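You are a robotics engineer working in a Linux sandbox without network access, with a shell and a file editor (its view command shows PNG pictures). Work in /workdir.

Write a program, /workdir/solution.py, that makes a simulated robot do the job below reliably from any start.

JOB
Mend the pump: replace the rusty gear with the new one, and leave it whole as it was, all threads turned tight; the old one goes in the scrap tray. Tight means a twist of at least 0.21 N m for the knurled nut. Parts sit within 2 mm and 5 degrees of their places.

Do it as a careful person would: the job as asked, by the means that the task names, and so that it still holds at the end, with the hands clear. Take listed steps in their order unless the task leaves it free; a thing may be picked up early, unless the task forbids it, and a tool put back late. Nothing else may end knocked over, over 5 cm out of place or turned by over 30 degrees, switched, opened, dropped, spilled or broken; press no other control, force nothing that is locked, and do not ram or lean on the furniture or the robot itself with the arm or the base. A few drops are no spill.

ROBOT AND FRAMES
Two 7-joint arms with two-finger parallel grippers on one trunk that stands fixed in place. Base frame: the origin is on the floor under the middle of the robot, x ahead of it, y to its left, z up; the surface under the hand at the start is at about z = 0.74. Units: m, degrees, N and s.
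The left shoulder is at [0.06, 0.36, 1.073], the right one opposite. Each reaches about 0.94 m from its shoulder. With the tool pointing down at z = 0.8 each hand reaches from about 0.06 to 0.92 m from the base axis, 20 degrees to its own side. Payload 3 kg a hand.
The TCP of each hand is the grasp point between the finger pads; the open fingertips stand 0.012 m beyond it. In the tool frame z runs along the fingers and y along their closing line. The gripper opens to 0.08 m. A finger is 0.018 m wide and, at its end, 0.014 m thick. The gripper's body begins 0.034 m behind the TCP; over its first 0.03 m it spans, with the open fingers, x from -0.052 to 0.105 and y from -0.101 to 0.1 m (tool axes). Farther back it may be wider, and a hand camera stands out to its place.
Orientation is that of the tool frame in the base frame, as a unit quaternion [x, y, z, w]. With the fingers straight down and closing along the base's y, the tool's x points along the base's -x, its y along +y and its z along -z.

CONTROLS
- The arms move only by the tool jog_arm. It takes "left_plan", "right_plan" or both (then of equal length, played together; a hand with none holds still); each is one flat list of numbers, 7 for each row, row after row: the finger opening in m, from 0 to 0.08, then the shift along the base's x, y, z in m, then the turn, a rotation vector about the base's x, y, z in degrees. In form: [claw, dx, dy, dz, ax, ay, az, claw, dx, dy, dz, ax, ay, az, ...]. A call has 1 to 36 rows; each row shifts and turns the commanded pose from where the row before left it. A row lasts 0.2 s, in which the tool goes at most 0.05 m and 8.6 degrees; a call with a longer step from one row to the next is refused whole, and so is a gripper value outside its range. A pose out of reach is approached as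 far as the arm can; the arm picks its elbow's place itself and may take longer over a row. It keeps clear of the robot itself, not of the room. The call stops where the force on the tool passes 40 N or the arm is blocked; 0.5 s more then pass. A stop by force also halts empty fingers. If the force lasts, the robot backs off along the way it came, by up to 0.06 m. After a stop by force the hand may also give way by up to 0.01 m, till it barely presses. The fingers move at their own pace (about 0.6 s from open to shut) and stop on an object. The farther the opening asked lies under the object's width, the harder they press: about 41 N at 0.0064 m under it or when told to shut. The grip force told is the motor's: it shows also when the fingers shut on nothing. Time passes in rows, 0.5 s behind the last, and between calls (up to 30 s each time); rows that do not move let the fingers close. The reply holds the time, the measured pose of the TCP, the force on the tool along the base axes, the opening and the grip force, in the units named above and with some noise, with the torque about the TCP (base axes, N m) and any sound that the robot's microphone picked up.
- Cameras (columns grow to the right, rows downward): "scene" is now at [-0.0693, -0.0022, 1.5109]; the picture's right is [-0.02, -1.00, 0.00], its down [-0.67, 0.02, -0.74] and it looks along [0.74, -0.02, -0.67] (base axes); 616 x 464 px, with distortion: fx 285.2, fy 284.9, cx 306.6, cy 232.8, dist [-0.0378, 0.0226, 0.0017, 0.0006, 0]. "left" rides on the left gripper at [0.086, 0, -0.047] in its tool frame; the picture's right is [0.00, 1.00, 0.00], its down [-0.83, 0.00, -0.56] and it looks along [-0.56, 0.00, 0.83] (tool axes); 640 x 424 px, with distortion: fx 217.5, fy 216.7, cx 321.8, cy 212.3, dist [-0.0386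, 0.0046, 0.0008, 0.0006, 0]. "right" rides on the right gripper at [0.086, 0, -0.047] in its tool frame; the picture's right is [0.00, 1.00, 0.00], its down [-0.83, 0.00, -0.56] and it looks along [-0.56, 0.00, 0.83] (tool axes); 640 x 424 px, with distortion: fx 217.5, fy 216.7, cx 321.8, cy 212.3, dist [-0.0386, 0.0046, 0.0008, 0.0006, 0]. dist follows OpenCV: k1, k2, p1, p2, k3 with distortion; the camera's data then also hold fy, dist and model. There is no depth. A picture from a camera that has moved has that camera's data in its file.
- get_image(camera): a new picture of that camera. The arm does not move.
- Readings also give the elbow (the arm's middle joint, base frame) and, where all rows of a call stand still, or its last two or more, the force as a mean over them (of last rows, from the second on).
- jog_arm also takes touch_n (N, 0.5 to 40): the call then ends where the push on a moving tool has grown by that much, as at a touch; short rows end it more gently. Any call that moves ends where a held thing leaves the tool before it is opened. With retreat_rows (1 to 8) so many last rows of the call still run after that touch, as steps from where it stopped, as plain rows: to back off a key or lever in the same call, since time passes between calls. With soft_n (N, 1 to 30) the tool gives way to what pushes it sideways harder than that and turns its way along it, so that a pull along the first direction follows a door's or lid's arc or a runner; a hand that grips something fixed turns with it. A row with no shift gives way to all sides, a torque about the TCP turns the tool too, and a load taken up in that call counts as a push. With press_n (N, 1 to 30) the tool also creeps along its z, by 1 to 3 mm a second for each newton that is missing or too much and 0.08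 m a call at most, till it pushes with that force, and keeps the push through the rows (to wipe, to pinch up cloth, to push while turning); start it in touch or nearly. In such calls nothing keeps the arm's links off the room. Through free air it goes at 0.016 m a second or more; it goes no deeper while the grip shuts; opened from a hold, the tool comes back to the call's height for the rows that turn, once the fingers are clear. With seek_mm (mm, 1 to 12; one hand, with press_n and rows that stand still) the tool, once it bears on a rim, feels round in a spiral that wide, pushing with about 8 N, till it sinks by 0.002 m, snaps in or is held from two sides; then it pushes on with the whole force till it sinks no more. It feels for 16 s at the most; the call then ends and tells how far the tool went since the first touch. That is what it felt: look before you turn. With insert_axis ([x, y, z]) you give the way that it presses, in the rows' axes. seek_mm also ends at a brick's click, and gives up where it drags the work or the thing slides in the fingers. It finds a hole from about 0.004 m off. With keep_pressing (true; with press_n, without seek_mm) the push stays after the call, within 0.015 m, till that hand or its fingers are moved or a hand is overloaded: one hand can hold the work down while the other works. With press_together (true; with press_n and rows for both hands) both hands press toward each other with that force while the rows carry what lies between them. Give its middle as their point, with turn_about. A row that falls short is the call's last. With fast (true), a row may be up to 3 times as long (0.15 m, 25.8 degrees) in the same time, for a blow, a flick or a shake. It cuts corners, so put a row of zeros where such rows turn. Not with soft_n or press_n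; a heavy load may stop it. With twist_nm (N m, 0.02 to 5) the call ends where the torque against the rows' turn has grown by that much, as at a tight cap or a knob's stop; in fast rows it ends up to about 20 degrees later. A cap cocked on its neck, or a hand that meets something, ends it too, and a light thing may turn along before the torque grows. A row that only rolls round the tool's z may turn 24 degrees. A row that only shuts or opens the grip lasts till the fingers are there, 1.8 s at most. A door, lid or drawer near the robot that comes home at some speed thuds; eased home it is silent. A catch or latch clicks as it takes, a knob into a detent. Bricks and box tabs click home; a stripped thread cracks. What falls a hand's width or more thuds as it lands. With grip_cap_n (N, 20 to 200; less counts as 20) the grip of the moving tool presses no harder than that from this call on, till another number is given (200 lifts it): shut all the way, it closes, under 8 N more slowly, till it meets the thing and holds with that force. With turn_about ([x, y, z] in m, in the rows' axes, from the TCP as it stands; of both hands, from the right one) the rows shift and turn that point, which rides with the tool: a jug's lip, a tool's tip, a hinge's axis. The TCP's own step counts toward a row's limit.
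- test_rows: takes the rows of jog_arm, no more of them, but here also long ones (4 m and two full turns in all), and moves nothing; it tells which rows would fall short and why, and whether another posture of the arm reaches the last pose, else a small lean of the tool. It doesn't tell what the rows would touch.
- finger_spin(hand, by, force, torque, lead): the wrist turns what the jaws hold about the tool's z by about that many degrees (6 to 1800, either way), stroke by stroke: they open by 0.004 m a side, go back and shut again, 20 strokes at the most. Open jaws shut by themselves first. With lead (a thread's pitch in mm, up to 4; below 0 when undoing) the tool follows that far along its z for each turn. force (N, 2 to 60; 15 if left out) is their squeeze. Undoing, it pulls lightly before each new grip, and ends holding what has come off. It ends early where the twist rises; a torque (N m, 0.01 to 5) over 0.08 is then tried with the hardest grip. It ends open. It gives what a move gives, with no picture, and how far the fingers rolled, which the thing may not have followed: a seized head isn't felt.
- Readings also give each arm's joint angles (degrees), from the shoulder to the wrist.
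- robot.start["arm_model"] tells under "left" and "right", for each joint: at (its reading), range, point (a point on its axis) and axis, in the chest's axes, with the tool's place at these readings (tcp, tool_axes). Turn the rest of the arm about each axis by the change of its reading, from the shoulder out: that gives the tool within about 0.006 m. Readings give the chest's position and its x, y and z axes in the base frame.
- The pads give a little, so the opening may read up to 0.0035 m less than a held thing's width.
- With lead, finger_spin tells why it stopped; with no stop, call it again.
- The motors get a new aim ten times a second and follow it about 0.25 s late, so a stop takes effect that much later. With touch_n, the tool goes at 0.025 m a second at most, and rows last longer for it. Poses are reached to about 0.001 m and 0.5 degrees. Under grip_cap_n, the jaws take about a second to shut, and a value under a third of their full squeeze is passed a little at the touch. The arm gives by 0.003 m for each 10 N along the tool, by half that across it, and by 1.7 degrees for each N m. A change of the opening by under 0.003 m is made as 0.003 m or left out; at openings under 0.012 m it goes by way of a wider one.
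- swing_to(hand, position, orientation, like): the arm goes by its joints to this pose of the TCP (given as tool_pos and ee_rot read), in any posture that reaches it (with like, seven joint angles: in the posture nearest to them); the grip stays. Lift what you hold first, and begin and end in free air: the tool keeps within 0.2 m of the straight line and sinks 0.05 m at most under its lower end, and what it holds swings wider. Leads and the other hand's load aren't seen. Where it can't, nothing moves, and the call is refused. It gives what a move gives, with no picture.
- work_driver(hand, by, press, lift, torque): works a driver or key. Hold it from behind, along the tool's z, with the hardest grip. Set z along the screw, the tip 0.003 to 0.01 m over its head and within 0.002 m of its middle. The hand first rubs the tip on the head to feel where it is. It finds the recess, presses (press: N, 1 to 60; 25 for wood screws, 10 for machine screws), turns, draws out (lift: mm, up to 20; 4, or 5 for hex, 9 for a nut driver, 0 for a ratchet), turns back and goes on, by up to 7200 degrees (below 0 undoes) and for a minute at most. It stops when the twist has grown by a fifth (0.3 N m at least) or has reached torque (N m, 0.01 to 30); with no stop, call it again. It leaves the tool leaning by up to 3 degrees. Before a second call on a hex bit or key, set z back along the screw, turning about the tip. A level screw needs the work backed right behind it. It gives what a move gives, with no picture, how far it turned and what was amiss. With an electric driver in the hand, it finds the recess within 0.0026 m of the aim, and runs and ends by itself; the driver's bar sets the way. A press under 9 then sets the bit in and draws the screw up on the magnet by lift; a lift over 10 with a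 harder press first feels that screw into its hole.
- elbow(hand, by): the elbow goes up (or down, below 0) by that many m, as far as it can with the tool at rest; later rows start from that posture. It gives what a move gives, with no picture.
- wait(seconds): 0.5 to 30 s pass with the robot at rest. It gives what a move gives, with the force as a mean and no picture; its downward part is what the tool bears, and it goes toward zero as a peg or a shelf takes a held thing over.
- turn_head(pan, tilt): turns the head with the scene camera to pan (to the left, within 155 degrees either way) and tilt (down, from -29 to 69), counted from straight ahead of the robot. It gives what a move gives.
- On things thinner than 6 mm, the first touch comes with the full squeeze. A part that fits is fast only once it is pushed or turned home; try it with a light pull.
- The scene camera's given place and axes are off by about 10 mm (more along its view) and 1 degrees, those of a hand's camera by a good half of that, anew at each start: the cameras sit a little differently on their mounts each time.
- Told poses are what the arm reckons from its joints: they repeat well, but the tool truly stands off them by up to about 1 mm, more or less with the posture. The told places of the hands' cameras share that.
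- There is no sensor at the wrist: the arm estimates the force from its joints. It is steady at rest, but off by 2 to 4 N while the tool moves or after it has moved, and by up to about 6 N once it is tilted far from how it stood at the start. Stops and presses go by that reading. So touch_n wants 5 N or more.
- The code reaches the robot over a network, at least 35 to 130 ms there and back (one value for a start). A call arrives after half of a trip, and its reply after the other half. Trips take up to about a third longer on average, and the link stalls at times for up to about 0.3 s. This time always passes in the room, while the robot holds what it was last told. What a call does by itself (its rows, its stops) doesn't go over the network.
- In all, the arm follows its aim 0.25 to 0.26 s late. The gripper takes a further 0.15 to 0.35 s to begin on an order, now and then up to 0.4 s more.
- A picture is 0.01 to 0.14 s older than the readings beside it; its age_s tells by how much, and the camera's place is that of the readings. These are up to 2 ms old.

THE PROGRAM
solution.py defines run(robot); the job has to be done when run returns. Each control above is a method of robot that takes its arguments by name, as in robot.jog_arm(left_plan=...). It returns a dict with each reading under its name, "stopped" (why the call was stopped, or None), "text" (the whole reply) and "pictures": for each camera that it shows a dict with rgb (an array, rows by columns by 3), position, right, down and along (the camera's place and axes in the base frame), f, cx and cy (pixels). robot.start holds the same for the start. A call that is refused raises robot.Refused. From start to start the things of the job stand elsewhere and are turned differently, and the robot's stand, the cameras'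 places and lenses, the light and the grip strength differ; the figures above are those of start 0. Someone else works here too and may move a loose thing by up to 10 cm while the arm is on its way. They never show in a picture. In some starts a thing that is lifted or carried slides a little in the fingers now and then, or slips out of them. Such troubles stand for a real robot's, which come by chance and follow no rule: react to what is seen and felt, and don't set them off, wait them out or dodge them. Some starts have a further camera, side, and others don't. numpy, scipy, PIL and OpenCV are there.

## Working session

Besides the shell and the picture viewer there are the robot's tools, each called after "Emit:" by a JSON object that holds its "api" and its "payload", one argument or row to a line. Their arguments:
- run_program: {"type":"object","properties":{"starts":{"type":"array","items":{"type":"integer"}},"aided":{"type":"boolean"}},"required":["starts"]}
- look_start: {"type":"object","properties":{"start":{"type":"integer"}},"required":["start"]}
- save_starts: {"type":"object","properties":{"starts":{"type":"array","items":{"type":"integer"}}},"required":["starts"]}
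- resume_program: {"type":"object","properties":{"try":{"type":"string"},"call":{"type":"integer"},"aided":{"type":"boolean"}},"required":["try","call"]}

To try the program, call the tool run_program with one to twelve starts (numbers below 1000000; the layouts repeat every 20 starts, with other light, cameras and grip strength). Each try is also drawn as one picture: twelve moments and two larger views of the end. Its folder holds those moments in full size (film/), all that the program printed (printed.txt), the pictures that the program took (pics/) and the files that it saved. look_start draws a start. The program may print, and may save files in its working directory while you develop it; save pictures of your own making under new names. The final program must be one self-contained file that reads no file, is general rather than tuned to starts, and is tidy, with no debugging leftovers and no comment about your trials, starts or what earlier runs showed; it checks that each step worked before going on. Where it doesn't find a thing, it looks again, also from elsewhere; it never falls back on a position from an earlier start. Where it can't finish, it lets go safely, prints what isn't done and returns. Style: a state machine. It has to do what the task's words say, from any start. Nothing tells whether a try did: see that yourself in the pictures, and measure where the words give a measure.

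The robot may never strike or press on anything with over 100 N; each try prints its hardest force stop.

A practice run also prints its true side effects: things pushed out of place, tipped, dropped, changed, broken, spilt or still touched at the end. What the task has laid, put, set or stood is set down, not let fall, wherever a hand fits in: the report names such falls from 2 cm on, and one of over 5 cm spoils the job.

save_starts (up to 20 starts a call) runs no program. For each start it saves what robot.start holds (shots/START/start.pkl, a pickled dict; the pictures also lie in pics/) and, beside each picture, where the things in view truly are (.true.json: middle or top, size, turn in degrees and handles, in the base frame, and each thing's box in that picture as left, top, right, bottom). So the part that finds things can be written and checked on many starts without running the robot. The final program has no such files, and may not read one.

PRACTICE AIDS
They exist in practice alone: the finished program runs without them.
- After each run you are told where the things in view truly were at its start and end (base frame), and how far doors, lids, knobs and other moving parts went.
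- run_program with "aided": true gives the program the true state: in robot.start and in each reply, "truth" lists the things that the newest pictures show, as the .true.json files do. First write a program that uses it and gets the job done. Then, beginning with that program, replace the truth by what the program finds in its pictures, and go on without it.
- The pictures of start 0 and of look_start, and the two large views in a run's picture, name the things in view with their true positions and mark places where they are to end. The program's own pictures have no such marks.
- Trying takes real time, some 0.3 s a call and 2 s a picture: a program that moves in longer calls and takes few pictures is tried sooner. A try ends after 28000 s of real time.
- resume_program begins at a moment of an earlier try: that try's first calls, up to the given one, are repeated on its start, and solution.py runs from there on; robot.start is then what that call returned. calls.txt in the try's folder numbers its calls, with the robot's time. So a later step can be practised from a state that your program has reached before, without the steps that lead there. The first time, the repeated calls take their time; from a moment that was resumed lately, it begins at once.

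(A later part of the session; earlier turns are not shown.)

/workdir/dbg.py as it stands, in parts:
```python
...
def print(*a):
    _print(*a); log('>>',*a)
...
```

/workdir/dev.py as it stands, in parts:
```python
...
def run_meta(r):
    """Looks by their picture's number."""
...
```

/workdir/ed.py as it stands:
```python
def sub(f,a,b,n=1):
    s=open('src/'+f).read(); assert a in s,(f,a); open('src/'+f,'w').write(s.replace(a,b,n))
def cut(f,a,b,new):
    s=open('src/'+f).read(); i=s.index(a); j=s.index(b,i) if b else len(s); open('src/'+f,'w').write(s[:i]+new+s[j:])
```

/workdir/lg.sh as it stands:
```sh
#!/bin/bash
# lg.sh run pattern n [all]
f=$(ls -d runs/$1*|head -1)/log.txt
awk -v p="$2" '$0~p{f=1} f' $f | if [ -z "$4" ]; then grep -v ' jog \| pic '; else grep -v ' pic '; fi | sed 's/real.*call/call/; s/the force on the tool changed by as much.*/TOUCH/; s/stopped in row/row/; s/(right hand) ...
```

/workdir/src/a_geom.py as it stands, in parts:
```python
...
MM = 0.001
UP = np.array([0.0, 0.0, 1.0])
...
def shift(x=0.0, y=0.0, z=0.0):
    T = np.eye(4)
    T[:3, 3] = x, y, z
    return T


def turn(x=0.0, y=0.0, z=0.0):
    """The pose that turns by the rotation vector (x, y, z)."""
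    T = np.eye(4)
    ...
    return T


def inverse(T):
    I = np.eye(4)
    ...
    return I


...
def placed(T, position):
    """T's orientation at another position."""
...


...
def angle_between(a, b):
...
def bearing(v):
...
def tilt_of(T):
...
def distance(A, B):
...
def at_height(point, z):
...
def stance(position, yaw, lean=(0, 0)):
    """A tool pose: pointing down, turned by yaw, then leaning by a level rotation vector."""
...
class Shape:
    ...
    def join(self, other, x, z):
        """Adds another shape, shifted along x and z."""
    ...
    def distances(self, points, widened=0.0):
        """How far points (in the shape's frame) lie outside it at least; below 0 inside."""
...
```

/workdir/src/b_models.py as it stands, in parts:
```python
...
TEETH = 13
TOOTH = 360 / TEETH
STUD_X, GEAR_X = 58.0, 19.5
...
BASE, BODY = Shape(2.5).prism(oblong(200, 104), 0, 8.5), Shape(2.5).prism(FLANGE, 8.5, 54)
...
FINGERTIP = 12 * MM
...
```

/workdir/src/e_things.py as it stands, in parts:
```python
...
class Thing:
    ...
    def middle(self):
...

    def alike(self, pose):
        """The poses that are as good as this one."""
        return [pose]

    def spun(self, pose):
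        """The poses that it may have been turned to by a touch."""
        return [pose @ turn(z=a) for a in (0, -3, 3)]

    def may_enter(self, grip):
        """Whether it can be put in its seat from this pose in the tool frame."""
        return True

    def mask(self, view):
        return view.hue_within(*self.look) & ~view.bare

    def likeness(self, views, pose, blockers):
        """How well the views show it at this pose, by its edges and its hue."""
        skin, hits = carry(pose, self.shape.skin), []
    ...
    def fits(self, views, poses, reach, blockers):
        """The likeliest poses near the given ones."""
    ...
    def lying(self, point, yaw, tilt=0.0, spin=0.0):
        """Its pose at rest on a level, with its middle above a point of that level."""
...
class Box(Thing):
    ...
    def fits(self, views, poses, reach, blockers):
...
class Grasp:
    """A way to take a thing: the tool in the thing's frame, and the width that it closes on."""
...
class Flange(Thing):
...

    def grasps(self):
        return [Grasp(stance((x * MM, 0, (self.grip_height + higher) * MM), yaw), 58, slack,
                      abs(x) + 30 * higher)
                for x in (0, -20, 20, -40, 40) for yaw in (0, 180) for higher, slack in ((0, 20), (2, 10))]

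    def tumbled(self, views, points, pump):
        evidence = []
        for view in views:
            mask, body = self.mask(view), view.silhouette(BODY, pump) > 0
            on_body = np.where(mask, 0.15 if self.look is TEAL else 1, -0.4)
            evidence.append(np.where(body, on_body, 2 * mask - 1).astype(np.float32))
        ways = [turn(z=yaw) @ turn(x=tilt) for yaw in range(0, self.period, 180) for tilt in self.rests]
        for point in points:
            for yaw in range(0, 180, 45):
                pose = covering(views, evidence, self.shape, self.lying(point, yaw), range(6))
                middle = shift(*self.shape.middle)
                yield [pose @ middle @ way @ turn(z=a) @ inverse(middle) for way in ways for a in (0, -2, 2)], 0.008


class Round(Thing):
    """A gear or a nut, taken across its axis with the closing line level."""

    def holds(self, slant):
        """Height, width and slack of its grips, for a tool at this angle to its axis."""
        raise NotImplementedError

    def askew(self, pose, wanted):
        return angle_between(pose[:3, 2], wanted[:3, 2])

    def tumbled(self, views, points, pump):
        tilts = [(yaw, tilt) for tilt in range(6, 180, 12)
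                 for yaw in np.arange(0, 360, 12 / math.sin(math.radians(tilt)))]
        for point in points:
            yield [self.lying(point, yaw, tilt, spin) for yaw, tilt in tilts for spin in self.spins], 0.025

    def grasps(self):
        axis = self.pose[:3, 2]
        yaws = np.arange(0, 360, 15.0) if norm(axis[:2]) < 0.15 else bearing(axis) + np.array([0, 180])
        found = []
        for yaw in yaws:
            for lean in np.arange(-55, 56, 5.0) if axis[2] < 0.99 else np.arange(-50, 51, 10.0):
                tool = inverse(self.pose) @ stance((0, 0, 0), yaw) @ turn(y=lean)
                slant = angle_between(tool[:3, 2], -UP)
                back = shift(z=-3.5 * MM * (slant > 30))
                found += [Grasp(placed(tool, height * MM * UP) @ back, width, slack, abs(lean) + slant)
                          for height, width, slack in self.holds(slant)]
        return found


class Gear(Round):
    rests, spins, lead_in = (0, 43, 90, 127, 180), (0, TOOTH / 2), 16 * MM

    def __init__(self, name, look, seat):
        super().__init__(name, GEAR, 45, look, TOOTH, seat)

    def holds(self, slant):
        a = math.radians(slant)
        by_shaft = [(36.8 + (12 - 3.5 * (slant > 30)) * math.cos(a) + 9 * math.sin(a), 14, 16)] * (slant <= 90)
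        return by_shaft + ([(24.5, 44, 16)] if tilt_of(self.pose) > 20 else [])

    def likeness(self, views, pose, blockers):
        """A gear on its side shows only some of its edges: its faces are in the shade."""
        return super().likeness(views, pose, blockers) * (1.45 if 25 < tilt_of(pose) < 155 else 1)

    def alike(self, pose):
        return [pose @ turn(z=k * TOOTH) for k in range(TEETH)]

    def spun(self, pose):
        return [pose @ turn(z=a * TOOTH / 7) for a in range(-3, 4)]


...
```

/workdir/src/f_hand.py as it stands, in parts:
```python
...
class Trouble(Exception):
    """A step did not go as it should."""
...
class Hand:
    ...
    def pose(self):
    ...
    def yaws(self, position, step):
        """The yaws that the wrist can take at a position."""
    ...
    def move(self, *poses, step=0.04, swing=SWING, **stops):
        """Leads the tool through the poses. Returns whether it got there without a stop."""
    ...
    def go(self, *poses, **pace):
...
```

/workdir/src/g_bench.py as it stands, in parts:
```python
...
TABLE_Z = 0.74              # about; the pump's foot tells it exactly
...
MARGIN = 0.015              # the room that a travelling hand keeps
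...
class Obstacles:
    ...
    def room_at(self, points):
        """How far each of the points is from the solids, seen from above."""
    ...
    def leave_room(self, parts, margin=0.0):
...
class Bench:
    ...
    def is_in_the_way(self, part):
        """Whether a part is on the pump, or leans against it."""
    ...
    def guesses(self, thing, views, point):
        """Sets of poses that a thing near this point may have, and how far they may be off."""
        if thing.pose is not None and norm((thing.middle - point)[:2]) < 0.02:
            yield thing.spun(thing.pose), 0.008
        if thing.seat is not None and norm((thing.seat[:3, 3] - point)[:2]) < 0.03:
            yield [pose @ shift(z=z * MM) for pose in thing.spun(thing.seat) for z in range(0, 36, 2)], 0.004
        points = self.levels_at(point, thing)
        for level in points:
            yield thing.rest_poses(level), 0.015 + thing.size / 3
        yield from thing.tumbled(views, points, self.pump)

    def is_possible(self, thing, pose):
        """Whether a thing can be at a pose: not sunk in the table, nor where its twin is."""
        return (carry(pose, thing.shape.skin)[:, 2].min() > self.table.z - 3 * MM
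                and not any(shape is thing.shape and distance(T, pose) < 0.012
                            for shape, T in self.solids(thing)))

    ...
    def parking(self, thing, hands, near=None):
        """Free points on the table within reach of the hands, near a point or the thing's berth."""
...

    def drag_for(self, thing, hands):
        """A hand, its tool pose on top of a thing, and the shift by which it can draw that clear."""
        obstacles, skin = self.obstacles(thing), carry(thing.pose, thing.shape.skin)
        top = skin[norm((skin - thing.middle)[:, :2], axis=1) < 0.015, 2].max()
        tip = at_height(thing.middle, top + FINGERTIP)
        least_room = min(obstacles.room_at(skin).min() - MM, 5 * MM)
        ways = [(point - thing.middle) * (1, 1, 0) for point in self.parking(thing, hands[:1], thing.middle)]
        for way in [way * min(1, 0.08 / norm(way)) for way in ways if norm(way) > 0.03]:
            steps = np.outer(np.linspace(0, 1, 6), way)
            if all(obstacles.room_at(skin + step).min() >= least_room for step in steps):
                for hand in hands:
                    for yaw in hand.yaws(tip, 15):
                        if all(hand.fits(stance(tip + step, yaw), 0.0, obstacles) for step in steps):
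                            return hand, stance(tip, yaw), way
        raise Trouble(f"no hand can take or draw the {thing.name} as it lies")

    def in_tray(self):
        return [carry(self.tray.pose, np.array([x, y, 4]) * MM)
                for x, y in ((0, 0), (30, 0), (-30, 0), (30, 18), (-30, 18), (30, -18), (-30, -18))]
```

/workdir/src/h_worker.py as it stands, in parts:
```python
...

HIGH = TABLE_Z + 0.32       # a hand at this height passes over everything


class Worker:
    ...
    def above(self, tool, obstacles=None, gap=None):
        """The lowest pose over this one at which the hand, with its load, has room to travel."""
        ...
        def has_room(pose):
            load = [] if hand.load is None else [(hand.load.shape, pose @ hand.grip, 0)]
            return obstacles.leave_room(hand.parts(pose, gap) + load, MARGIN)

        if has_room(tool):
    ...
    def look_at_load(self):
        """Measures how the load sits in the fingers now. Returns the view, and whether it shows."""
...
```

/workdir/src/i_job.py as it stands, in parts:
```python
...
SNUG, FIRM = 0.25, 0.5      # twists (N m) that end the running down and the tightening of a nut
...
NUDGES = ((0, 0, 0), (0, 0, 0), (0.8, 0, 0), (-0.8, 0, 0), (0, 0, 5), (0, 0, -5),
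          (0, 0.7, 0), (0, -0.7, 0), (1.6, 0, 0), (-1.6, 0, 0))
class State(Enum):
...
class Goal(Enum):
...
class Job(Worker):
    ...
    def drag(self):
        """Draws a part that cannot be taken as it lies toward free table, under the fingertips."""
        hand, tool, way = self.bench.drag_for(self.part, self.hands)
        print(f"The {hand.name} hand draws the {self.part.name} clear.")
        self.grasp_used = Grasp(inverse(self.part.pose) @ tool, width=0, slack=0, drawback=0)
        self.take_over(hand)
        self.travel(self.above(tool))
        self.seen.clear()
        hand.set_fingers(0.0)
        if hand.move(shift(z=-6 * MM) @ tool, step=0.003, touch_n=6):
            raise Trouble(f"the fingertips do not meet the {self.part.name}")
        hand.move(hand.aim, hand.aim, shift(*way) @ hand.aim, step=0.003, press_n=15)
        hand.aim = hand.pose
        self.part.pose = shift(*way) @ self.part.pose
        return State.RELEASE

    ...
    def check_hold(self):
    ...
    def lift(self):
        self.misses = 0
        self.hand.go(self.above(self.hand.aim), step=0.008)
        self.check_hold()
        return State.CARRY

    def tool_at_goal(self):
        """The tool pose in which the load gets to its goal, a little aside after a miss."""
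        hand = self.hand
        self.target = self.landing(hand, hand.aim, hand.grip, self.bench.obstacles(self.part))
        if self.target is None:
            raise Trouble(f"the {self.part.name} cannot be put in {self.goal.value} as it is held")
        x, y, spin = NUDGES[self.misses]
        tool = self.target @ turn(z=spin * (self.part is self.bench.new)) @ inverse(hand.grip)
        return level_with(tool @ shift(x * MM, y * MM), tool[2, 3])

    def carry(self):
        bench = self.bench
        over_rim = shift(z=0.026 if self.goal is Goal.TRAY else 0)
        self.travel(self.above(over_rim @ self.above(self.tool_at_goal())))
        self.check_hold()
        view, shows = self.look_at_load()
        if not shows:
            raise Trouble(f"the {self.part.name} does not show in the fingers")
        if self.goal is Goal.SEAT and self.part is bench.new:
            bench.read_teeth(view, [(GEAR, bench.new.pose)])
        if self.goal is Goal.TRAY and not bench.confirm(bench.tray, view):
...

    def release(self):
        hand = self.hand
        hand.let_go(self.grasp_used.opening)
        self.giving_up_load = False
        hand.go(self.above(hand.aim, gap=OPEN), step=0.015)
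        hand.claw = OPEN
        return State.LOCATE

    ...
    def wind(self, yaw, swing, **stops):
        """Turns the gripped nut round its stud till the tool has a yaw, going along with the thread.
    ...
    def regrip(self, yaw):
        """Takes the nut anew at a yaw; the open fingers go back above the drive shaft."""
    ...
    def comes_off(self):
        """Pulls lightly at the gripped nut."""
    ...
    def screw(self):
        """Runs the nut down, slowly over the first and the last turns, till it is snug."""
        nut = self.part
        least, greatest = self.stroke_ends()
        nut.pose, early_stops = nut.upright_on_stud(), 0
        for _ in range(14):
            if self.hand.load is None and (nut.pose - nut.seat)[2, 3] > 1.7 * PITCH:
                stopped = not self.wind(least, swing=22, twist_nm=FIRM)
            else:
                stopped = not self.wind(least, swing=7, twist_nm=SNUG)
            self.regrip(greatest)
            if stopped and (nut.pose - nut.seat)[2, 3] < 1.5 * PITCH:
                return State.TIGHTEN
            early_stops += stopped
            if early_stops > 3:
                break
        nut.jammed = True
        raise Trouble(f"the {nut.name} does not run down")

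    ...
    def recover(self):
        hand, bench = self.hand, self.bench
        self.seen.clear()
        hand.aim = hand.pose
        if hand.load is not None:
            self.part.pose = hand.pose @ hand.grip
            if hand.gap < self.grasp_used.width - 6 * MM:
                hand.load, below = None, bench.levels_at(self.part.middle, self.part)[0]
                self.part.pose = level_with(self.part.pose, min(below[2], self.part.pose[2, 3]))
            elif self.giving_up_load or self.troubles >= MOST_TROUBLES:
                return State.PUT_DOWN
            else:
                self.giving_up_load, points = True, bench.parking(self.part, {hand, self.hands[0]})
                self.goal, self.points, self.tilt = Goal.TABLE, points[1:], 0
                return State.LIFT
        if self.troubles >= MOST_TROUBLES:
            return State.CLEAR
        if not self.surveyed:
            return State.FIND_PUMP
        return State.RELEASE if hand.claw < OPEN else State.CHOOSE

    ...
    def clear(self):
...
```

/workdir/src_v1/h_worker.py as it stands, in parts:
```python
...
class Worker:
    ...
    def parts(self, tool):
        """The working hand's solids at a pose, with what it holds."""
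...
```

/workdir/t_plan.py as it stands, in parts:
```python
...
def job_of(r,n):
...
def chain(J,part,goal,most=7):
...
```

```bash
cd /workdir && ./lg.sh 027_start19 'PLAN new gear' 62 | cut -c1-200
```

```text
 702.9 == PLAN new gear SEAT call 276
 702.9 can_pass right True (787.4,-546.2,764.3) yaw 67.8 lean [-32.4 13.2] (582.1,160.4,783.5) yaw 90.0 lean [13.4 0. ]
 702.9 >> The right hand takes the new gear to the table.
 702.9 == GRASP new gear TABLE call 277
 733.4 confirm new gear True (768.1,-593.4,762.6) tilt 91.4 yaw -40.0 0.65@91 | truth-est [ 0.5 -0.9 1.3] tilt 90 yaw -23.0
 744.6 == LIFT new gear TABLE call 287
 747.0 == CARRY new gear TABLE call 288
 758.6 load new gear grip change [-0.1 -0.6 1.3] [-6.5 -1.6 -4.7] (582.4,126.1,758.0) tilt 41.2 yaw 94.9 0.82@41 0.72@41 0.65@43 | truth-est [ 0.8 -0.3 0.5] tilt 41 yaw -5.0 target-miss [ 0.2 -1.6 13.
 758.6 == LOWER new gear TABLE call 291
 764.9 load new gear grip change [0. 0. 0.] [ 0. -0. 0.] (582.6,125.7,743.3) tilt 43.0 yaw 95.0 0.62@42 0.57@43 0.57@42 | truth-est [ 0.6 -0.5 0.9] tilt 43 yaw -5.0 target-miss [ 0.4 -2.1 -1. ]
 764.9 == RELEASE new gear TABLE call 294
 769.8 == LOCATE new gear TABLE call 297
 780.4 identify new gear 0.55 near [582.4 144.5 763.1] (581.8,123.3,743.5) tilt 43.1 yaw 109.3 0.55@43 0.2s | truth-est [ 0.5 -0.1 0.6] tilt 44 yaw -5.0 
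 780.4 == CHOOSE new gear TABLE call 301
 780.4 == PLAN new gear SEAT call 301
 780.4 can_pass right True (581.6,157.3,782.6) yaw 90.2 lean [-10. -0.] (730.2,-170.8,811.1) yaw 90.1 lean [33.1 0.1]
 780.4 >> The right hand takes the new gear to its seat.
 780.4 == GRASP new gear SEAT call 302
 784.9 confirm new gear True (582.1,123.1,743.5) tilt 43.1 yaw 109.6 0.34@43 | truth-est [0.2 0.1 0.6] tilt 44 yaw -5.0
 793.2 == LIFT new gear SEAT call 310
 795.0 == CARRY new gear SEAT call 311
 801.5 anchor [-0.1 -0.1 1. ]
 801.5 load new gear grip change [ 0. -0. -0.] [-0. -0. -0.] (730.8,-169.2,839.2) tilt 0.3 yaw 103.9 0.36@2 0.34@2 0.34@2 | truth-est [ 0.3 1.9 -1.6] tilt 4 yaw -9.0 target-miss [ 0.6 -0.3 79.8]
 801.5 teeth -88.92840953913296
 801.5 == LOWER new gear SEAT call 313
 817.1 anchor [ 0.1 -0.5 -0.2]
 817.1 load new gear grip change [-1.6 0. 1.8] [ 2.1 -1.8 3.3] (730.8,-167.3,780.0) tilt 1.5 yaw 99.6 0.40@2 0.40@12 0.34@8 | truth-est [ 0.4 0.9 -0.4] tilt 4 yaw -10.0 target-miss [ 0.6 1.6 20.6]
 817.1 >> The new gear stops 20.6 mm above its place.
 823.8 == LOWER new gear SEAT call 321
 835.8 anchor [-0.1 -0. -0. ]
 835.8 load new gear grip change [ 0. -0. -0.] [-0. 0. -0.] (730.9,-168.6,779.9) tilt 0.5 yaw 103.3 0.37@1 0.37@1 0.37@0 | truth-est [ 0.4 0.5 -0.3] tilt 2 yaw -6.0 target-miss [ 0.7 0.3 20.6]
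 835.8 >> The new gear stops 20.6 mm above its place.
 842.4 == LOWER new gear SEAT call 328
 851.4 anchor [ 0. -0.1 0.4]
 851.4 load new gear grip change [0. 0. 0.] [-0. -0. -0.] (730.2,-170.0,779.2) tilt 0.4 yaw 103.8 0.40@14 0.37@0 0.36@0 | truth-est [ 0.1 0.7 -0.6] tilt 2 yaw -6.0 target-miss [-0. -1.1 19.9]
 851.4 >> The new gear stops 19.9 mm above its place.
 857.9 == LOWER new gear SEAT call 332
 866.8 anchor [ 0. -0.1 -0.2]
 866.8 load new gear grip change [-0. 0. 0.] [-0. -0. 0.] (730.3,-168.1,780.2) tilt 0.3 yaw 103.4 0.40@0 0.37@11 0.37@11 | truth-est [ 0.7 0.8 -0.6] tilt 2 yaw -6.0 target-miss [ 0.1 0.8 20.8]
 866.8 >> The new gear stops 20.8 mm above its place.
 873.4 == LOWER new gear SEAT call 336
 883.7 anchor [0.2 0.3 0. ]
 883.7 load new gear grip change [ 9.3 0.4 -3.3] [ 0. 13.7 -0. ] (731.6,-179.2,777.4) tilt 14.1 yaw 108.8 0.38@14 0.34@6 0.34@13 | truth-est [0.7 3.5 2.1] tilt 2 yaw -1.0 target-miss [ 1.3 -10.3 18. ]
 883.7 >> The new gear stops 18.0 mm above its place.
 890.1 == LOWER new gear SEAT call 341
 900.1 anchor [-0.2 -0.1 0. ]
 900.1 load new gear grip change [0. 0. 0.] [-0. 0. -0.] (729.7,-169.4,776.3) tilt 0.1 yaw 98.7 0.47@2 0.47@1 0.45@8 | truth-est [1.5 3.1 2.3] tilt 15 yaw -11.0 target-miss [-0.5 -0.5 16.9]
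 900.1 >> The new gear stops 16.9 mm above its place.
 906.4 == LOWER new gear SEAT call 345
 922.1 anchor [-0.1 -0.3 -0.1]
 922.1 load new gear grip change [15.9 1.9 6.8] [-0.1 6.9 1.1] (727.8,-176.1,758.5) tilt 6.6 yaw 102.6 0.70@7 0.48@5 0.45@7 | truth-est [ 2.2 5.7 19.3] tilt 15 yaw -6.0 target-miss [-2.4 -7.2 -0.9]
 922.1 == RELEASE new gear SEAT call 352
 928.3 == LOCATE new gear SEAT call 354
 933.7 anchor [0.5 1.1 0.3]
 939.4 anchor [ 0.1 0.2 -0.9]
 939.4 identify new gear 0.52 near [ 727.8 -172.7 785.7] (727.6,-162.3,742.2) tilt 17.5 yaw 77.9 0.52@17 0.45@18 0.28@42 16.4s | truth-est [ 0.7 -17. 33.7] tilt 28 yaw -7.0 seat-miss [ -2.6 6.6 -17.2]
 939.4 == CHOOSE new gear SEAT call 358
 939.4 == PLAN new gear SEAT call 358
 939.4 == DRAG new gear TABLE call 358
 939.4 >> The right hand draws the new gear clear.
 968.9 >> Trouble in DRAG: the right hand row 13 the force on the tool passed its limit at 42 N (the readings are from after the stop); the commanded pose is now the measured one
 968.9 == RECOVER new gear TABLE call 362
```

```bash
cd /workdir && ./lg.sh 027_start13 'PLAN new gear' 40 a| cut -c1-220; grep pump runs/027_start13/log.txt | head -3 | cut -c1-200
```

```text
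 641.5 == PLAN new gear SEAT call 273
 649.7 jog l 33 (389.2,560.5,1060.4) yaw -0.1 lean [-0.1 0. ] gap 80.0 F [-0.8 0.3 -0.3] err [-0.7 0.3 0.4] q -26 -28 -5 148 -2 60 -29 
 649.7 can_pass right True (798.6,93.5,791.2) yaw 195.0 lean [ 7.8 -29. ] (680.4,-18.8,810.2) yaw -59.9 lean [26. 15.]
 649.7 >> The right hand takes the new gear to its seat.
 649.7 == GRASP new gear SEAT call 275
 658.1 jog r 34 (798.9,93.5,828.2) yaw 194.8 lean [ 7.9 -28.9] gap 30.4 F [ 1.1 -1.8 1.2] err [ 0.3 0. -0.8] q 30 69 3 53 -22 30 -148 
 658.1 confirm new gear True (797.9,93.9,739.5) tilt 0.0 yaw 26.8 0.64@0 | truth-est [-0.1 -1.1 0.1] tilt 0 yaw -139.0
 659.2 jog r 2 (798.8,93.6,828.3) yaw 195.2 lean [ 8.2 -29. ] gap 30.4 F [ 1.5 -1.2 2.1] err [ 0.9 -0.3 -0.7] q 30 69 4 54 -22 30 -148 
 662.4 jog r 13 {'touch_n': 8} (798.3,93.4,790.3) yaw 195.2 lean [ 8.2 -29. ] gap 30.4 F [ 0.4 -0.4 1.1] err [ 0.4 -0.5 -0.9] q 30 75 3 49 -22 29 -148 
 663.4 jog r 2 (798.3,93.3,790.4) yaw 195.2 lean [ 8.2 -29. ] gap 30.4 F [ 0.5 -0.6 1. ] err [ 0.4 -0.6 -0.8] q 30 75 3 49 -22 29 -148 
 664.2 jog r 1 (798.2,94.4,790.4) yaw 195.4 lean [ 8.2 -28.8] gap 30.4 F [ 0.2 -0.7 0.7] err [ 0.3 0.5 -0.8] q 30 75 3 49 -22 29 -148 
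 664.9 jog r 1 (798.2,93.5,791.8) yaw 195.2 lean [ 8.2 -29. ] gap 30.4 F [ 0.8 -1. 1.2] err [ 0.3 -0.4 0.6] q 30 75 3 49 -22 29 -148 
 665.7 jog r 1 (798.1,94.6,790.3) yaw 195.2 lean [ 8.2 -28.9] gap 30.4 F [ 2.2 -1.6 1.7] err [ 0.2 0.7 -0.9] q 30 75 3 49 -22 29 -148 
 666.5 jog r 1 (797.1,93.4,791.0) yaw 195.2 lean [ 8.2 -28.9] gap 30.4 F [ 0.8 -1.7 0.4] err [-0.8 -0.5 -0.2] q 30 74 3 50 -22 28 -148 
 668.4 jog r 2 (797.8,93.7,791.2) yaw 195.4 lean [ 8.1 -29. ] gap 13.6 F [ 1.8 -1.5 0.7] err [-0.1 -0.2 -0. ] q 30 74 3 50 -22 28 -148 
 668.4 == LIFT new gear SEAT call 285
 670.0 jog r 5 (797.3,93.2,806.1) yaw 195.2 lean [ 8.2 -28.9] gap 13.6 F [ 0.8 -1.3 -2.4] err [-0.6 -0.7 0.2] q 30 72 4 52 -22 29 -148 
 670.0 == CARRY new gear SEAT call 286
 673.5 jog r 43 (774.3,71.2,866.9) yaw 144.4 lean [ 11.5 -20.3] gap 0.0 F [ 0.1 -0.1 1.3] err [0. 0. 0.] q 30 57 2 68 -4 32 -111 STOP row 11 the held thing left the tool; the commanded pose is now the measured one
 673.5 >> Trouble in CARRY: the right hand row 11 the held thing left the tool; the commanded pose is now the measured one
 673.5 == RECOVER new gear SEAT call 287
 673.5 == RELEASE new gear SEAT call 287
 674.6 jog r 1 (774.3,71.4,866.4) yaw 144.6 lean [ 11.4 -20.4] gap 29.9 F [ 1.2 -1.3 0.9] err [ 0. 0.2 -0.5] q 30 57 2 68 -4 32 -111 
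 675.6 jog r 2 (774.4,71.4,866.4) yaw 144.6 lean [ 11.4 -20.4] gap 29.9 F [ 1.2 -1.2 1. ] err [ 0.1 0.2 -0.5] q 30 57 2 68 -4 32 -111 
 675.6 == LOCATE new gear SEAT call 289
 684.2 jog r 37 (390.3,-558.7,1059.5) yaw 0.2 lean [-0.2 0.1] gap 79.5 F [ 1. -0.6 0.1] err [ 0.4 1.1 -0.5] q -17 -29 -13 148 -8 60 -25 
 690.4 jog l 28 (772.3,82.8,844.4) yaw 10.4 lean [-0.2 0.1] gap 80.0 F [-0.7 0.1 1.1] err [-0.1 0.3 0.9] q 13 56 14 66 -13 59 37 
 698.2 jog l 35 (734.9,97.4,844.8) yaw -194.6 lean [ 0.1 -0.1] gap 80.0 F [0.4 0.3 1.1] err [-0.3 0.4 1.3] q -12 58 46 80 -45 61 -151 
 698.2 identify new gear 0.27 near [772.4 82.6 763.5] (735.4,63.2,775.7) tilt 119.4 yaw -178.0 0.27@119 0.13@80 0.13@101 29.3s | truth-est [ 56.9 -13.3 -0.1] tilt 129 yaw -126.0 
 731.7 jog l 17 (721.3,78.7,843.7) yaw -119.6 lean [-0.2 0.1] gap 80.0 F [-1.7 -0.4 0.5] err [-1. -0.2 1.6] q -4 53 36 83 -34 56 -79 
 731.7 anchor [ 0.5 0. -0.8]
 739.9 jog l 35 (759.5,64.5,842.8) yaw 85.8 lean [-0.1 -0.1] gap 80.0 F [-1.4 0.1 1.2] err [0.4 1.2 0.7] q 23 54 0 69 0 57 109 
 739.9 anchor [ 0.2 -0.2 0.1]
 739.9 identify new gear 0.12 near [759.1 63.3 762.1] (771.5,61.1,756.2) tilt 77.9 yaw -129.9 0.12@78 0.08@54 0.06@127 58.8s | truth-est [ 71.3 -10.9 0.2] tilt 129 yaw -126.0 
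 739.9 leads new gear [508.4 -67.3] [812.4 52.7] [ 492.4 -339.3] [ 936.4 -491.3] [744.4 496.7] [ 532.4 -151.3] 0.4s
 771.7 jog l 6 (775.3,68.9,848.0) yaw 86.6 lean [-0.1 -0.1] gap 80.0 F [-0.7 0. 0.5] err [-0. 1.1 1.1] q 22 57 0 63 0 60 109 
 782.4 jog l 46 (775.4,68.4,847.6) yaw -195.7 lean [ 0.2 -0. ] gap 80.0 F [-1.6 -0.2 1.3] err [0.1 0.6 0.7] q -1 65 41 61 -41 67 -158 
 782.4 identify new gear 0.30 near [812.4 52.7 766.9] (830.2,36.7,748.4) tilt 54.6 yaw 133.5 0.30@55 0.27@126 0.22@126 28.2s | truth-est [ 0.8 -3.3 -2.1] tilt 129 yaw -126.0 
 814.7 jog l 17 (778.7,69.2,844.9) yaw -118.7 lean [-0.2 0.1] gap 80.0 F [-0.5 -0.1 0. ] err [0.6 0.8 0.7] q 4 63 32 60 -32 65 -84 
 819.7 jog l 21 (778.3,69.3,844.4) yaw -16.1 lean [-0.2 0. ] gap 80.0 F [-1.2 0.5 1.2] err [0.2 0.9 0.2] q 11 60 18 61 -17 62 13 
  58.8   pump (680.4,0.7,739.5) tilt 0.0 yaw 90.0 ('right', array([-0.6, -0.1,  3.6]), array([0., 0., 0.]), array([-3.9, -2.7], dtype=float32), np.float64(0.99)) ('left', array([-3.1,  0.5,  4.6]), ar
```

```bash
cd /workdir && cp -r src src_v2 && cat > /tmp/e1.py <<'EOF'
from ed import *
# gear enters only from an upright, nearly straight grip
sub('e_things.py','''    def alike(self, pose):
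        return [pose @ turn(z=k * TOOTH) for k in range(TEETH)]

    def spun(self, pose):
        return [pose @ turn(z=a * TOOTH / 7) for a in range(-3, 4)]
''','''    def alike(self, pose):
        return [pose @ turn(z=k * TOOTH) for k in range(TEETH)]

    def spun(self, pose):
        return [pose @ turn(z=a * TOOTH / 7) for a in range(-3, 4)]

    def perches(self):
        """It may also hang askew in the mouth of its pocket."""
        wheel = shift(z=24.5 * MM)
        return super().perches() + [
            self.seat @ shift(z=z * MM) @ wheel @ turn(z=yaw) @ turn(y=tilt) @ turn(z=spin) @ inverse(wheel)
            for z in (12, 17, 22) for tilt in (10, 19, 28) for yaw in range(0, 360, 20) for spin in self.spins]

    def may_enter(self, grip):
        """Its teeth and its axis are known well enough only if it was taken upright, from above."""
        return tilt_of(self.pose) < 10 and angle_between(grip[:3, 2], -UP) < 24
''')
sub('e_things.py','''    def may_enter(self, grip):
        """Whether it can be put in its seat from this pose in the tool frame."""
''','''    def perches(self):
        """The poses in which it may sit in its seat, or part of the way in."""
        return [pose @ shift(z=z * MM) for pose in self.spun(self.seat) for z in range(0, 36, 2)]

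    def may_enter(self, grip):
        """Whether it can be put in its seat from this pose in the tool frame."""
''')
sub('g_bench.py','''            yield [pose @ shift(z=z * MM) for pose in thing.spun(thing.seat) for z in range(0, 36, 2)], 0.004
''','''            yield thing.perches(), 0.004
''')
sub('g_bench.py','''        """Whether a thing can be at a pose: not sunk in the table, nor where its twin is."""
        return (carry(pose, thing.shape.skin)[:, 2].min() > self.table.z - 3 * MM
''','''        """Whether a thing can be at a pose: not sunk in the table or the pump, nor where its twin is."""
        skin = carry(inverse(self.pump) @ pose, thing.shape.skin)
        in_pocket = (np.hypot(skin[:, 0] + GEAR_X * MM, skin[:, 1]) < 0.028) & (skin[:, 2] > 0.015)
        return (skin[:, 2].min() > -3 * MM and (in_pocket | (BODY.distances(skin) > -6 * MM)).all()
''')
# rolled grasps for lying things
cut('e_things.py','''    def grasps(self):
        axis = self.pose[:3, 2]''','class Gear(Round)','''    def grasps(self):
        axis = self.pose[:3, 2]
        if norm(axis[:2]) < 0.15:
            ways = [(yaw, 0) for yaw in range(0, 360, 15)]
        else:
            ways = [(bearing(axis) + yaw, roll) for yaw in (0, 180) for roll in (0, -16, 16)]
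        found = []
        for yaw, roll in ways:
            for lean in np.arange(-55, 56, 5.0) if axis[2] < 0.99 else np.arange(-50, 51, 10.0):
                tool = turn(z=roll) @ inverse(self.pose) @ stance((0, 0, 0), yaw) @ turn(y=lean)
                slant = angle_between(tool[:3, 2], -UP)
                back = shift(z=-3.5 * MM * (slant > 30))
                found += [Grasp(placed(tool, height * MM * UP) @ back, width, slack,
                                abs(lean) + slant + 8 * abs(roll))
                          for height, width, slack in self.holds(slant)]
        return found


''')
sub('e_things.py','"""A gear or a nut, taken across its axis with the closing line level."""','"""A gear or a nut, taken across its axis, with the closing line level if that is in reach."""')
# dragging
cut('g_bench.py','    def drag_for(','    def in_tray','''    def drag_for(self, thing, hands):
        """A hand, its tool pose on top of a thing, and the shift by which it can draw that clear."""
        obstacles, skin = self.obstacles(thing), carry(thing.pose, thing.shape.skin)
        top = at_height(thing.middle, skin[norm((skin - thing.middle)[:, :2], axis=1) < 0.015, 2].max())
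        least_room = min(obstacles.room_at(skin).min() - MM, 5 * MM)
        tools = []
        for lean in (0, 12, 24, 36):
            for hand in hands:
                outward = at_height(top - hand.shoulder, 0)
                axis = np.cross(outward, UP)[:2] / norm(outward)
                tools += [(hand, stance(top, yaw, lean * axis) @ shift(z=-FINGERTIP))
                          for yaw in hand.yaws(top, 15)]
        ways = [at_height(point - top, 0) for point in self.parking(thing, hands, top)]
        for way in [way * min(1, 0.08 / norm(way)) for way in ways if norm(way) > 0.03]:
            steps = [shift(*share * way) for share in np.linspace(0, 1, 9)]
            if all(obstacles.room_at(carry(step, skin)).min() >= least_room
                   and obstacles.leave_room([(thing.shape, step @ thing.pose, 0)], -4 * MM) for step in steps):
                for hand, tool in tools:
                    if all(hand.fits(step @ tool, 0.0, obstacles) for step in steps):
                        return hand, tool, way
        raise Trouble(f"no hand can take or draw the {thing.name} as it lies")

''')
sub('i_job.py','''        if hand.move(shift(z=-6 * MM) @ tool, step=0.003, touch_n=6):''','''        if hand.move(shift(z=-8 * MM) @ tool, step=0.003, touch_n=6):''')
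# more room under a load
sub('h_worker.py','''            load = [] if hand.load is None else [(hand.load.shape, pose @ hand.grip, 0)]
            return obstacles.leave_room(hand.parts(pose, gap) + load, MARGIN)
''','''            load = [] if hand.load is None else [(hand.load.shape, shift(z=-SAG) @ pose @ hand.grip, 0)]
            return obstacles.leave_room(hand.parts(pose, gap) + load, MARGIN)
''')
sub('h_worker.py','''HIGH = TABLE_Z + 0.32       # a hand at this height passes over everything
''','''HIGH = TABLE_Z + 0.32       # a hand at this height passes over everything
SAG = 5 * MM                # more room under a load, which may slide down in the fingers
''')
# lowering
cut('i_job.py','''        self.check_hold()
        self.look_at_load()
        height''','    def release(','''        self.check_hold()
        grip = hand.grip
        self.look_at_load()
        miss = (part.pose - self.target)[:3, 3]
        if self.goal is not Goal.SEAT:
            return State.RELEASE if miss[2] < 4 * MM else self.try_again(3)
        if distance(grip, hand.grip) > 5 * MM or norm(miss[:2]) > 3.5 * MM or miss[2] > 4 * MM:
            return self.try_again(len(NUDGES))
        if part in self.bench.nuts:
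            part.pose = self.target
            return State.SCREW
        return State.RELEASE

    def try_again(self, tries):
        """Lifts a load that has not got to its place, for another try."""
        self.misses += 1
        if self.misses == tries:
            raise Trouble(f"the {self.part.name} does not get to {self.goal.value}")
        print(f"The {self.part.name} has not got to {self.goal.value}; trying again.")
        self.hand.go(self.above(self.hand.aim), step=0.008)
        return State.CARRY

''')
sub('i_job.py','''                stopped = not self.wind(least, swing=7, twist_nm=SNUG)
            self.regrip(greatest)
''','''                stopped = not self.wind(least, swing=7, twist_nm=SNUG)
            if self.hand.load is not None and self.comes_off():
                return self.try_again(len(NUDGES))
            self.regrip(greatest)
''')
sub('i_job.py','''                self.goal, self.points, self.tilt = Goal.TABLE, points[1:], 0
''','''                self.goal, self.points = Goal.TABLE, points[1:]
                self.tilt = min(self.part.rests, key=lambda tilt: abs(tilt - tilt_of(self.part.pose)))
''')
EOF
python3 /tmp/e1.py && ./build.sh dbg && (timeout 500 python3 t_plan.py 027_start13 1)
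```

```text
2252 linesTraceback (most recent call last):
  File "/workdir/t_plan.py", line 36, in <module>
    n=[k for k in M if M[k]['load']=='new gear'][0]; n=max(k for k in M if k<n)
      ~~~~~~~~~~~~~~~~~~~~~~~~~~~~~~~~~~~~~~~~~~^^^
IndexError: list index out of range
```

```bash
cd /workdir && cat > t_far.py <<'EOF'
from t_plan import *
import builtins; P=builtins.print
import dev; dev.print=lambda *a:None
rng=np.random.default_rng(int(sys.argv[2]))
r=sys.argv[1]; M=run_meta(r)
n=[k for k in M if M[k]['load']=='rusty gear'][-1]; n=[k for k in M if k>n][2]
J,M=job_of(r,n); b=J.bench; P(n,b.pump[:3,3]*1e3,[b.is_in_the_way(p) for p in b.parts])
part=b.new
for tilt in (0,43,90,127,180,127,90):
    for _ in range(2):
        while True:
            pose=part.lying(np.array([rng.uniform(.78,.88),rng.uniform(-.5,.2),b.table.z]),rng.uniform(0,360),tilt)
            if b.obstacles(part).room_at(carry(pose,part.shape.skin)).min()>0.002: break
        part.pose=pose; at=part.middle[:2]*1e3
        P(part.name,tilt,at,*chain(J,part,Goal.SEAT),flush=True)
EOF
(timeout 550 python3 t_far.py 027_start13 1 > /tmp/a.txt 2>&1 &  timeout 550 python3 t_plan.py 027_start2 1 > /tmp/b.txt 2>&1; wait); cat /tmp/a.txt /tmp/b.txt
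```

```text
306 [680.4   0.7 739.5] [False, False, False, False, False, False]
new gear 0 [831.2 165.3] l:SEAT0(1s)
new gear 0 [ 874.9 -281.7] r:SEAT0(0s)
new gear 43 [ 862.8 -213.6] r:TABLE0(0s) r:SEAT0(2s)
new gear 43 [782.8  27.5] r:TABLE0(2s) r:SEAT0(2s)
new gear 90 [813.   51.9] STUCK
new gear 90 [ 825.3 -406.2] r:TABLE0(1s) r:SEAT0(1s)
new gear 127 [ 800.3 -316.4] r:TABLE43(0s) r:TABLE0(1s) r:SEAT0(1s)
new gear 127 [ 808.  -160.4] r:TABLE90(1s) r:TABLE43(0s) r:TABLE0(1s) r:SEAT0(1s)
new gear 180 [876.2   7.4] drag[-69.4  39.7   0. ] r:TABLE127(1s) r:TABLE90(1s) r:TABLE43(0s) r:TABLE0(1s) r:SEAT0(1s)
new gear 180 [ 807.7 -387.5] r:TABLE90(2s) r:TABLE43(1s) r:TABLE0(1s) r:SEAT0(0s)
new gear 127 [ 831.6 -418.9] r:TABLE43(0s) r:TABLE0(0s) r:SEAT0(0s)
new gear 127 [857.7 -70.9] r:TABLE127(0s) r:TABLE90(0s) r:TABLE43(1s) r:TABLE0(1s) r:SEAT0(1s)
new gear 90 [ 784. -130.] r:TABLE43(1s) r:TABLE0(1s) r:SEAT0(1s)
new gear 90 [786.2 -51.1] r:TABLE43(0s) r:TABLE0(1s) r:SEAT0(1s)
319 [630.1 -99.3 740.2] [False, False, False, False, False, False]
far nut 73 [-36.2 225.2] r:TABLE73(1s) r:TABLE73(0s) l:TABLE0(0s) r:SEAT0(2s)
far nut 73 [103.6 -94.1] r:TABLE73(0s) r:TABLE0(1s) r:SEAT0(2s)
far nut 73 [-94.5 144.2] drag[30.5  7.8  0. ] l:TABLE0(1s) r:SEAT0(2s)
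far nut 180 [-110.3   -7.4] r:TABLE112(6s) r:TABLE73(0s) l:TABLE0(0s) r:SEAT0(2s)
far nut 180 [107.7 112.4] r:TABLE112(4s) r:TABLE73(0s) l:TABLE0(0s) r:SEAT0(2s)
far nut 180 [-111.4 -169.7] r:TABLE112(6s) r:TABLE73(0s) l:TABLE0(0s) r:SEAT0(1s)
far nut 90 [-187.3   14.3] r:TABLE73(0s) r:TABLE73(0s) l:TABLE0(0s) r:SEAT0(1s)
far nut 90 [ -10.3 -120. ] STUCK
far nut 90 [  51.9 -154.2] r:TABLE73(0s) r:TABLE73(0s) l:TABLE0(0s) r:SEAT0(1s)
new gear 43 [-138.8 -209.2] r:TABLE0(1s) r:SEAT0(1s)
new gear 43 [ 75.6 188.3] r:TABLE0(1s) r:SEAT0(1s)
new gear 43 [-112.3 -246.5] r:TABLE0(0s) r:SEAT0(1s)
new gear 90 [ 30.4 167.8] r:TABLE43(0s) r:TABLE0(1s) r:SEAT0(1s)
new gear 90 [ 108.4 -174.7] r:TABLE43(0s) r:TABLE0(1s) r:SEAT0(1s)
new gear 90 [ 86.3 -38.6] r:TABLE43(0s) r:TABLE0(1s) r:SEAT0(0s)
new gear 127 [ 64.6 192.8] r:TABLE90(0s) r:TABLE43(0s) r:TABLE0(1s) r:SEAT0(1s)
new gear 127 [  21.2 -160.7] r:TABLE90(1s) l:TABLE0(1s) r:SEAT0(1s)
new gear 127 [77.5 66.1] STUCK
new gear 180 [-90.6  21.8] r:TABLE90(2s) r:TABLE90(1s) l:TABLE0(0s) r:SEAT0(1s)
new gear 180 [ 118.8 -128.4] r:TABLE90(1s) r:TABLE90(1s) l:TABLE0(0s) r:SEAT0(1s)
new gear 180 [-12.3 169.8] r:TABLE90(4s) r:TABLE43(0s) r:TABLE0(1s) r:SEAT0(0s)
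rusty gear 90 [-83.2 -25.8] r:TRAY0(1s)
rusty gear 90 [-99.5 -93.5] r:TRAY43(1s)
rusty gear 90 [110.9 137.3] r:TRAY43(0s)
rusty gear 127 [ -43.7 -143.6] r:TRAY90(0s)
rusty gear 127 [-38.1 142.5] l:TRAY43(1s)
rusty gear 127 [108.8 -49.2] r:TRAY127(0s)
rusty gear 180 [-101.1  -52.2] r:TRAY127(3s)
rusty gear 180 [-135.6  244.1] r:TRAY90(3s)
rusty gear 180 [-84.9  70.8] r:TRAY90(3s)
```

```bash
cd /workdir && cat > t_st.py <<'EOF'
from t_plan import *
import builtins; P=builtins.print
import dev; dev.print=lambda *a:None
def why(J,thing):
    self=J.bench; hands=J.hands
    obstacles, skin = self.obstacles(thing), carry(thing.pose, thing.shape.skin)
    top = at_height(thing.middle, skin[norm((skin - thing.middle)[:, :2], axis=1) < 0.015, 2].max())
    least_room = min(obstacles.room_at(skin).min() - MM, 5 * MM)
    P('room',obstacles.room_at(skin).min()*1e3,'tableroom',self.table.room_at(top[None]))
    for point in self.parking(thing, hands, top):
        way=at_height(point-top,0); way=way*min(1,0.08/norm(way)); steps = [shift(*share * way) for share in np.linspace(0, 1, 9)]
        P(way[:2]*1e3,''.join('.x'[int(obstacles.room_at(carry(s,skin)).min()<least_room)] for s in steps),''.join('x.'[obstacles.leave_room([(thing.shape, s @ thing.pose, 0)], -4 * MM)] for s in steps),end=' | ')
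    P()
r='027_start13'; M=run_meta(r)
n=[k for k in M if M[k]['load']=='rusty gear'][-1]; n=[k for k in M if k>n][2]
J,M=job_of(r,n); b=J.bench
for yaw in range(0,360,45):
    b.new.pose=b.new.lying(np.array([.813,.052,b.table.z]),yaw,90); c=chain(J,b.new,Goal.SEAT); P(yaw,c)
    if 'STUCK' in c: why(J,b.new)
r='027_start2'; M=run_meta(r)
n=[k for k in M if M[k]['load']=='new gear'][0]; n=max(k for k in M if k<n)
J,M=job_of(r,n); b=J.bench
P([(t.name,(t.middle-b.pump[:3,3])*1e3) for t in b.things])
for part,at,tilt in ((b.nuts[0],(-.0103,-.12,0),90),(b.new,(.0775,.066,0),127)):
  keep=part.pose
  for yaw in range(0,360,60):
    part.pose=part.lying(b.pump[:3,3]+at,yaw,tilt)
    if b.obstacles(part).room_at(carry(part.pose,part.shape.skin)).min()<0.002: continue
    c=chain(J,part,Goal.SEAT); P(yaw,c)
    if 'STUCK' in c: why(J,part)
  part.pose=keep
EOF
timeout 550 python3 t_st.py 2>&1 | cut -c1-600
```

```text
0 ['l:TABLE90(0s)', 'r:TABLE0(0s)', 'r:SEAT0(0s)']
45 ['l:TABLE43(0s)', 'r:TABLE0(0s)', 'r:SEAT0(0s)']
90 ['STUCK']
room 59.49082005368563 tableroom [0.]
[-70.2  38.3] .......xx ......... | [-79.9  -4.9] ......xxx ......... | 
135 ['l:TABLE0(0s)', 'r:SEAT0(1s)']
180 ['l:TABLE43(0s)', 'r:TABLE0(1s)', 'r:SEAT0(0s)']
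225 ['l:TABLE43(0s)', 'r:TABLE0(0s)', 'r:SEAT0(0s)']
270 ['STUCK']
room 59.49891592701797 tableroom [0.]
[-70.2  38.3] .......xx ......... | [-79.9  -4.9] ......xxx ......... | 
315 ['STUCK']
room 56.74726272541404 tableroom [0.]
[-70.2  38.3] ......xxx ......... | [-79.9  -4.9] ......xxx ......... | 
[('rusty gear', array([ 52.6, 269.9,  31.6])), ('new gear', array([ -59.9, -202. ,   27.4])), ('wear plate', array([-148.4,  128. ,    4.1])), ('cover', array([-159. ,  -76. ,   10.3])), ('far nut', array([-185. , -232.1,   15.8])), ('shaft-side nut', array([-147.5, -303. ,   15.8])), ('tray', array([ 51.1, 299.8,  15. ])), ('block', array([  61.7, -240.7,   12. ]))]
0 ['STUCK']
room 5.8224097846609 tableroom [0.]
[-15.5  78.5] .xxxxxxxx ...x.xxxx | [-1.6 80. ] .xxxxxxxx ..xxxx.xx | [ 8.5 79.5] .xxxxxxxx .....xxxx | [-10.7  79.3] .xxxxxxxx .....xxxx | [-12.3  79. ] .xxxxxxxx ....xxxxx | [-18.9  77.7] .xxxxxxxx ...x.xxxx | [-11.2  79.2] .xxxxxxxx ....xxxxx | [-25.1  76. ] .xxxxxxxx ....xx.x. | [-38.8  69.9] .xxxxxxxx ...xx.... | [-31.3  73.6] .xxxxxxxx ..x.x..x. | [-17.3  78.1] .xxxxxxxx ...x.xxxx | [-23.1  76.6] .xxxxxxxx .....xxx. | [-36.   71.4] .xxxxxxxx ..xxx.x.x | [-29.   74.6] .xxxxxxxx ..x.x.xxx | 
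180 ['STUCK']
room 5.749499347504353 tableroom [0.]
[-15.5  78.5] .xxxxxxxx .....xx.. | [-1.6 80. ] .xxxxxxxx .....x.xx | [ 8.5 79.5] .xxxxxxxx ..xxxx.xx | [-10.7  79.3] .xxxxxxxx .....xxxx | [-12.3  79. ] .xxxxxxxx .....xxx. | [-18.9  77.7] .xxxxxxxx ....xx..x | [-11.2  79.2] .xxxxxxxx .....xxxx | [-25.1  76. ] .xxxxxxxx ..xx.xxxx | [-38.8  69.9] .xxxxxxxx ...xxx.x. | [-31.3  73.6] .xxxxxxxx ....x.xx. | [-17.3  78.1] .xxxxxxxx ....xx..x | [-23.1  76.6] .xxxxxxxx ..xx.xxxx | [-36.   71.4] .xxxxxxxx ...x.x... | [-29.   74.6] .xxxxxxxx ..x.xxxxx | 
240 ['STUCK']
room 2.3935045366776593 tableroom [0.]
[-15.5  78.5] ..xxxxxxx ...x.x.xx | [-1.6 80. ] .xxxxxxxx ...x.xxxx | [ 8.5 79.5] .xxxxxxxx ....xxxx. | [-10.7  79.3] .xxxxxxxx ....xx.xx | [-12.3  79. ] ..xxxxxxx ....xxxxx | [-18.9  77.7] ..xxxxxxx ...xx.x.x | [-11.2  79.2] .xxxxxxxx ....xx.xx | [-25.1  76. ] .xxxxxxxx .....xxxx | [-38.8  69.9] .xxxxxxxx ...x.xxxx | [-31.3  73.6] .xxxxxxxx ...xxxxxx | [-17.3  78.1] ..xxxxxxx ...xxxxxx | [-23.1  76.6] .xxxxxxxx .....xxxx | [-36.   71.4] .xxxxxxxx .....x... | [-29.   74.6] .xxxxxxxx ...xxxx.. | 
300 ['STUCK']
room 2.635239397815311 tableroom [0.]
[-15.5  78.5] .xxxxxxxx ...x.xxxx | [-1.6 80. ] .xxxxxxxx ...x..xxx | [ 8.5 79.5] .xxxxxxxx ...xx.xxx | [-10.7  79.3] .xxxxxxxx ....xxxxx | [-12.3  79. ] .xxxxxxxx ...xxxxx. | [-18.9  77.7] .xxxxxxxx ...x.xxxx | [-11.2  79.2] .xxxxxxxx ...xxxxxx | [-25.1  76. ] .xxxxxxxx ...xx.xxx | [-38.8  69.9] .xxxxxxxx ...xxx.x. | [-31.3  73.6] .xxxxxxxx ...xx.xx. | [-17.3  78.1] .xxxxxxxx ...x.xxxx | [-23.1  76.6] .xxxxxxxx ...x..xxx | [-36.   71.4] .xxxxxxxx ...x.xxx. | [-29.   74.6] .xxxxxxxx ...xx.xxx | 
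60 ['r:TABLE90(0s)', 'l:TABLE43(0s)', 'r:TABLE0(0s)', 'r:SEAT0(1s)']
120 ['STUCK']
room 3.578884299999225 tableroom [0.]
[-58.6  54.4] .xxxxxxxx ......... | [-53.6  59.4] .xxxxxxxx ......... | [-47.8  64.1] .xxxxxxx. ......... | [-55.9  57.2] .xxxxxxxx ......... | [-50.9  61.7] .xxxxxxx. ......... | [-59.1  54. ] .xxxxxxxx ......... | [-64.2  47.7] .xxxxxxxx ....xx... | [-54.5  58.5] .xxxxxxxx ......... | [-60.1  52.8] .xxxxxxxx ......... | [-56.1  57. ] .xxxxxxxx ......... | [-79.9   3.4] .xxxxxxxx ..xx.xxxx | [-79.9   3.2] .xxxxxxxx ..xx.xxxx | 
240 ['r:TABLE90(0s)', 'r:TABLE43(1s)', 'r:TABLE0(1s)', 'r:SEAT0(1s)']
```

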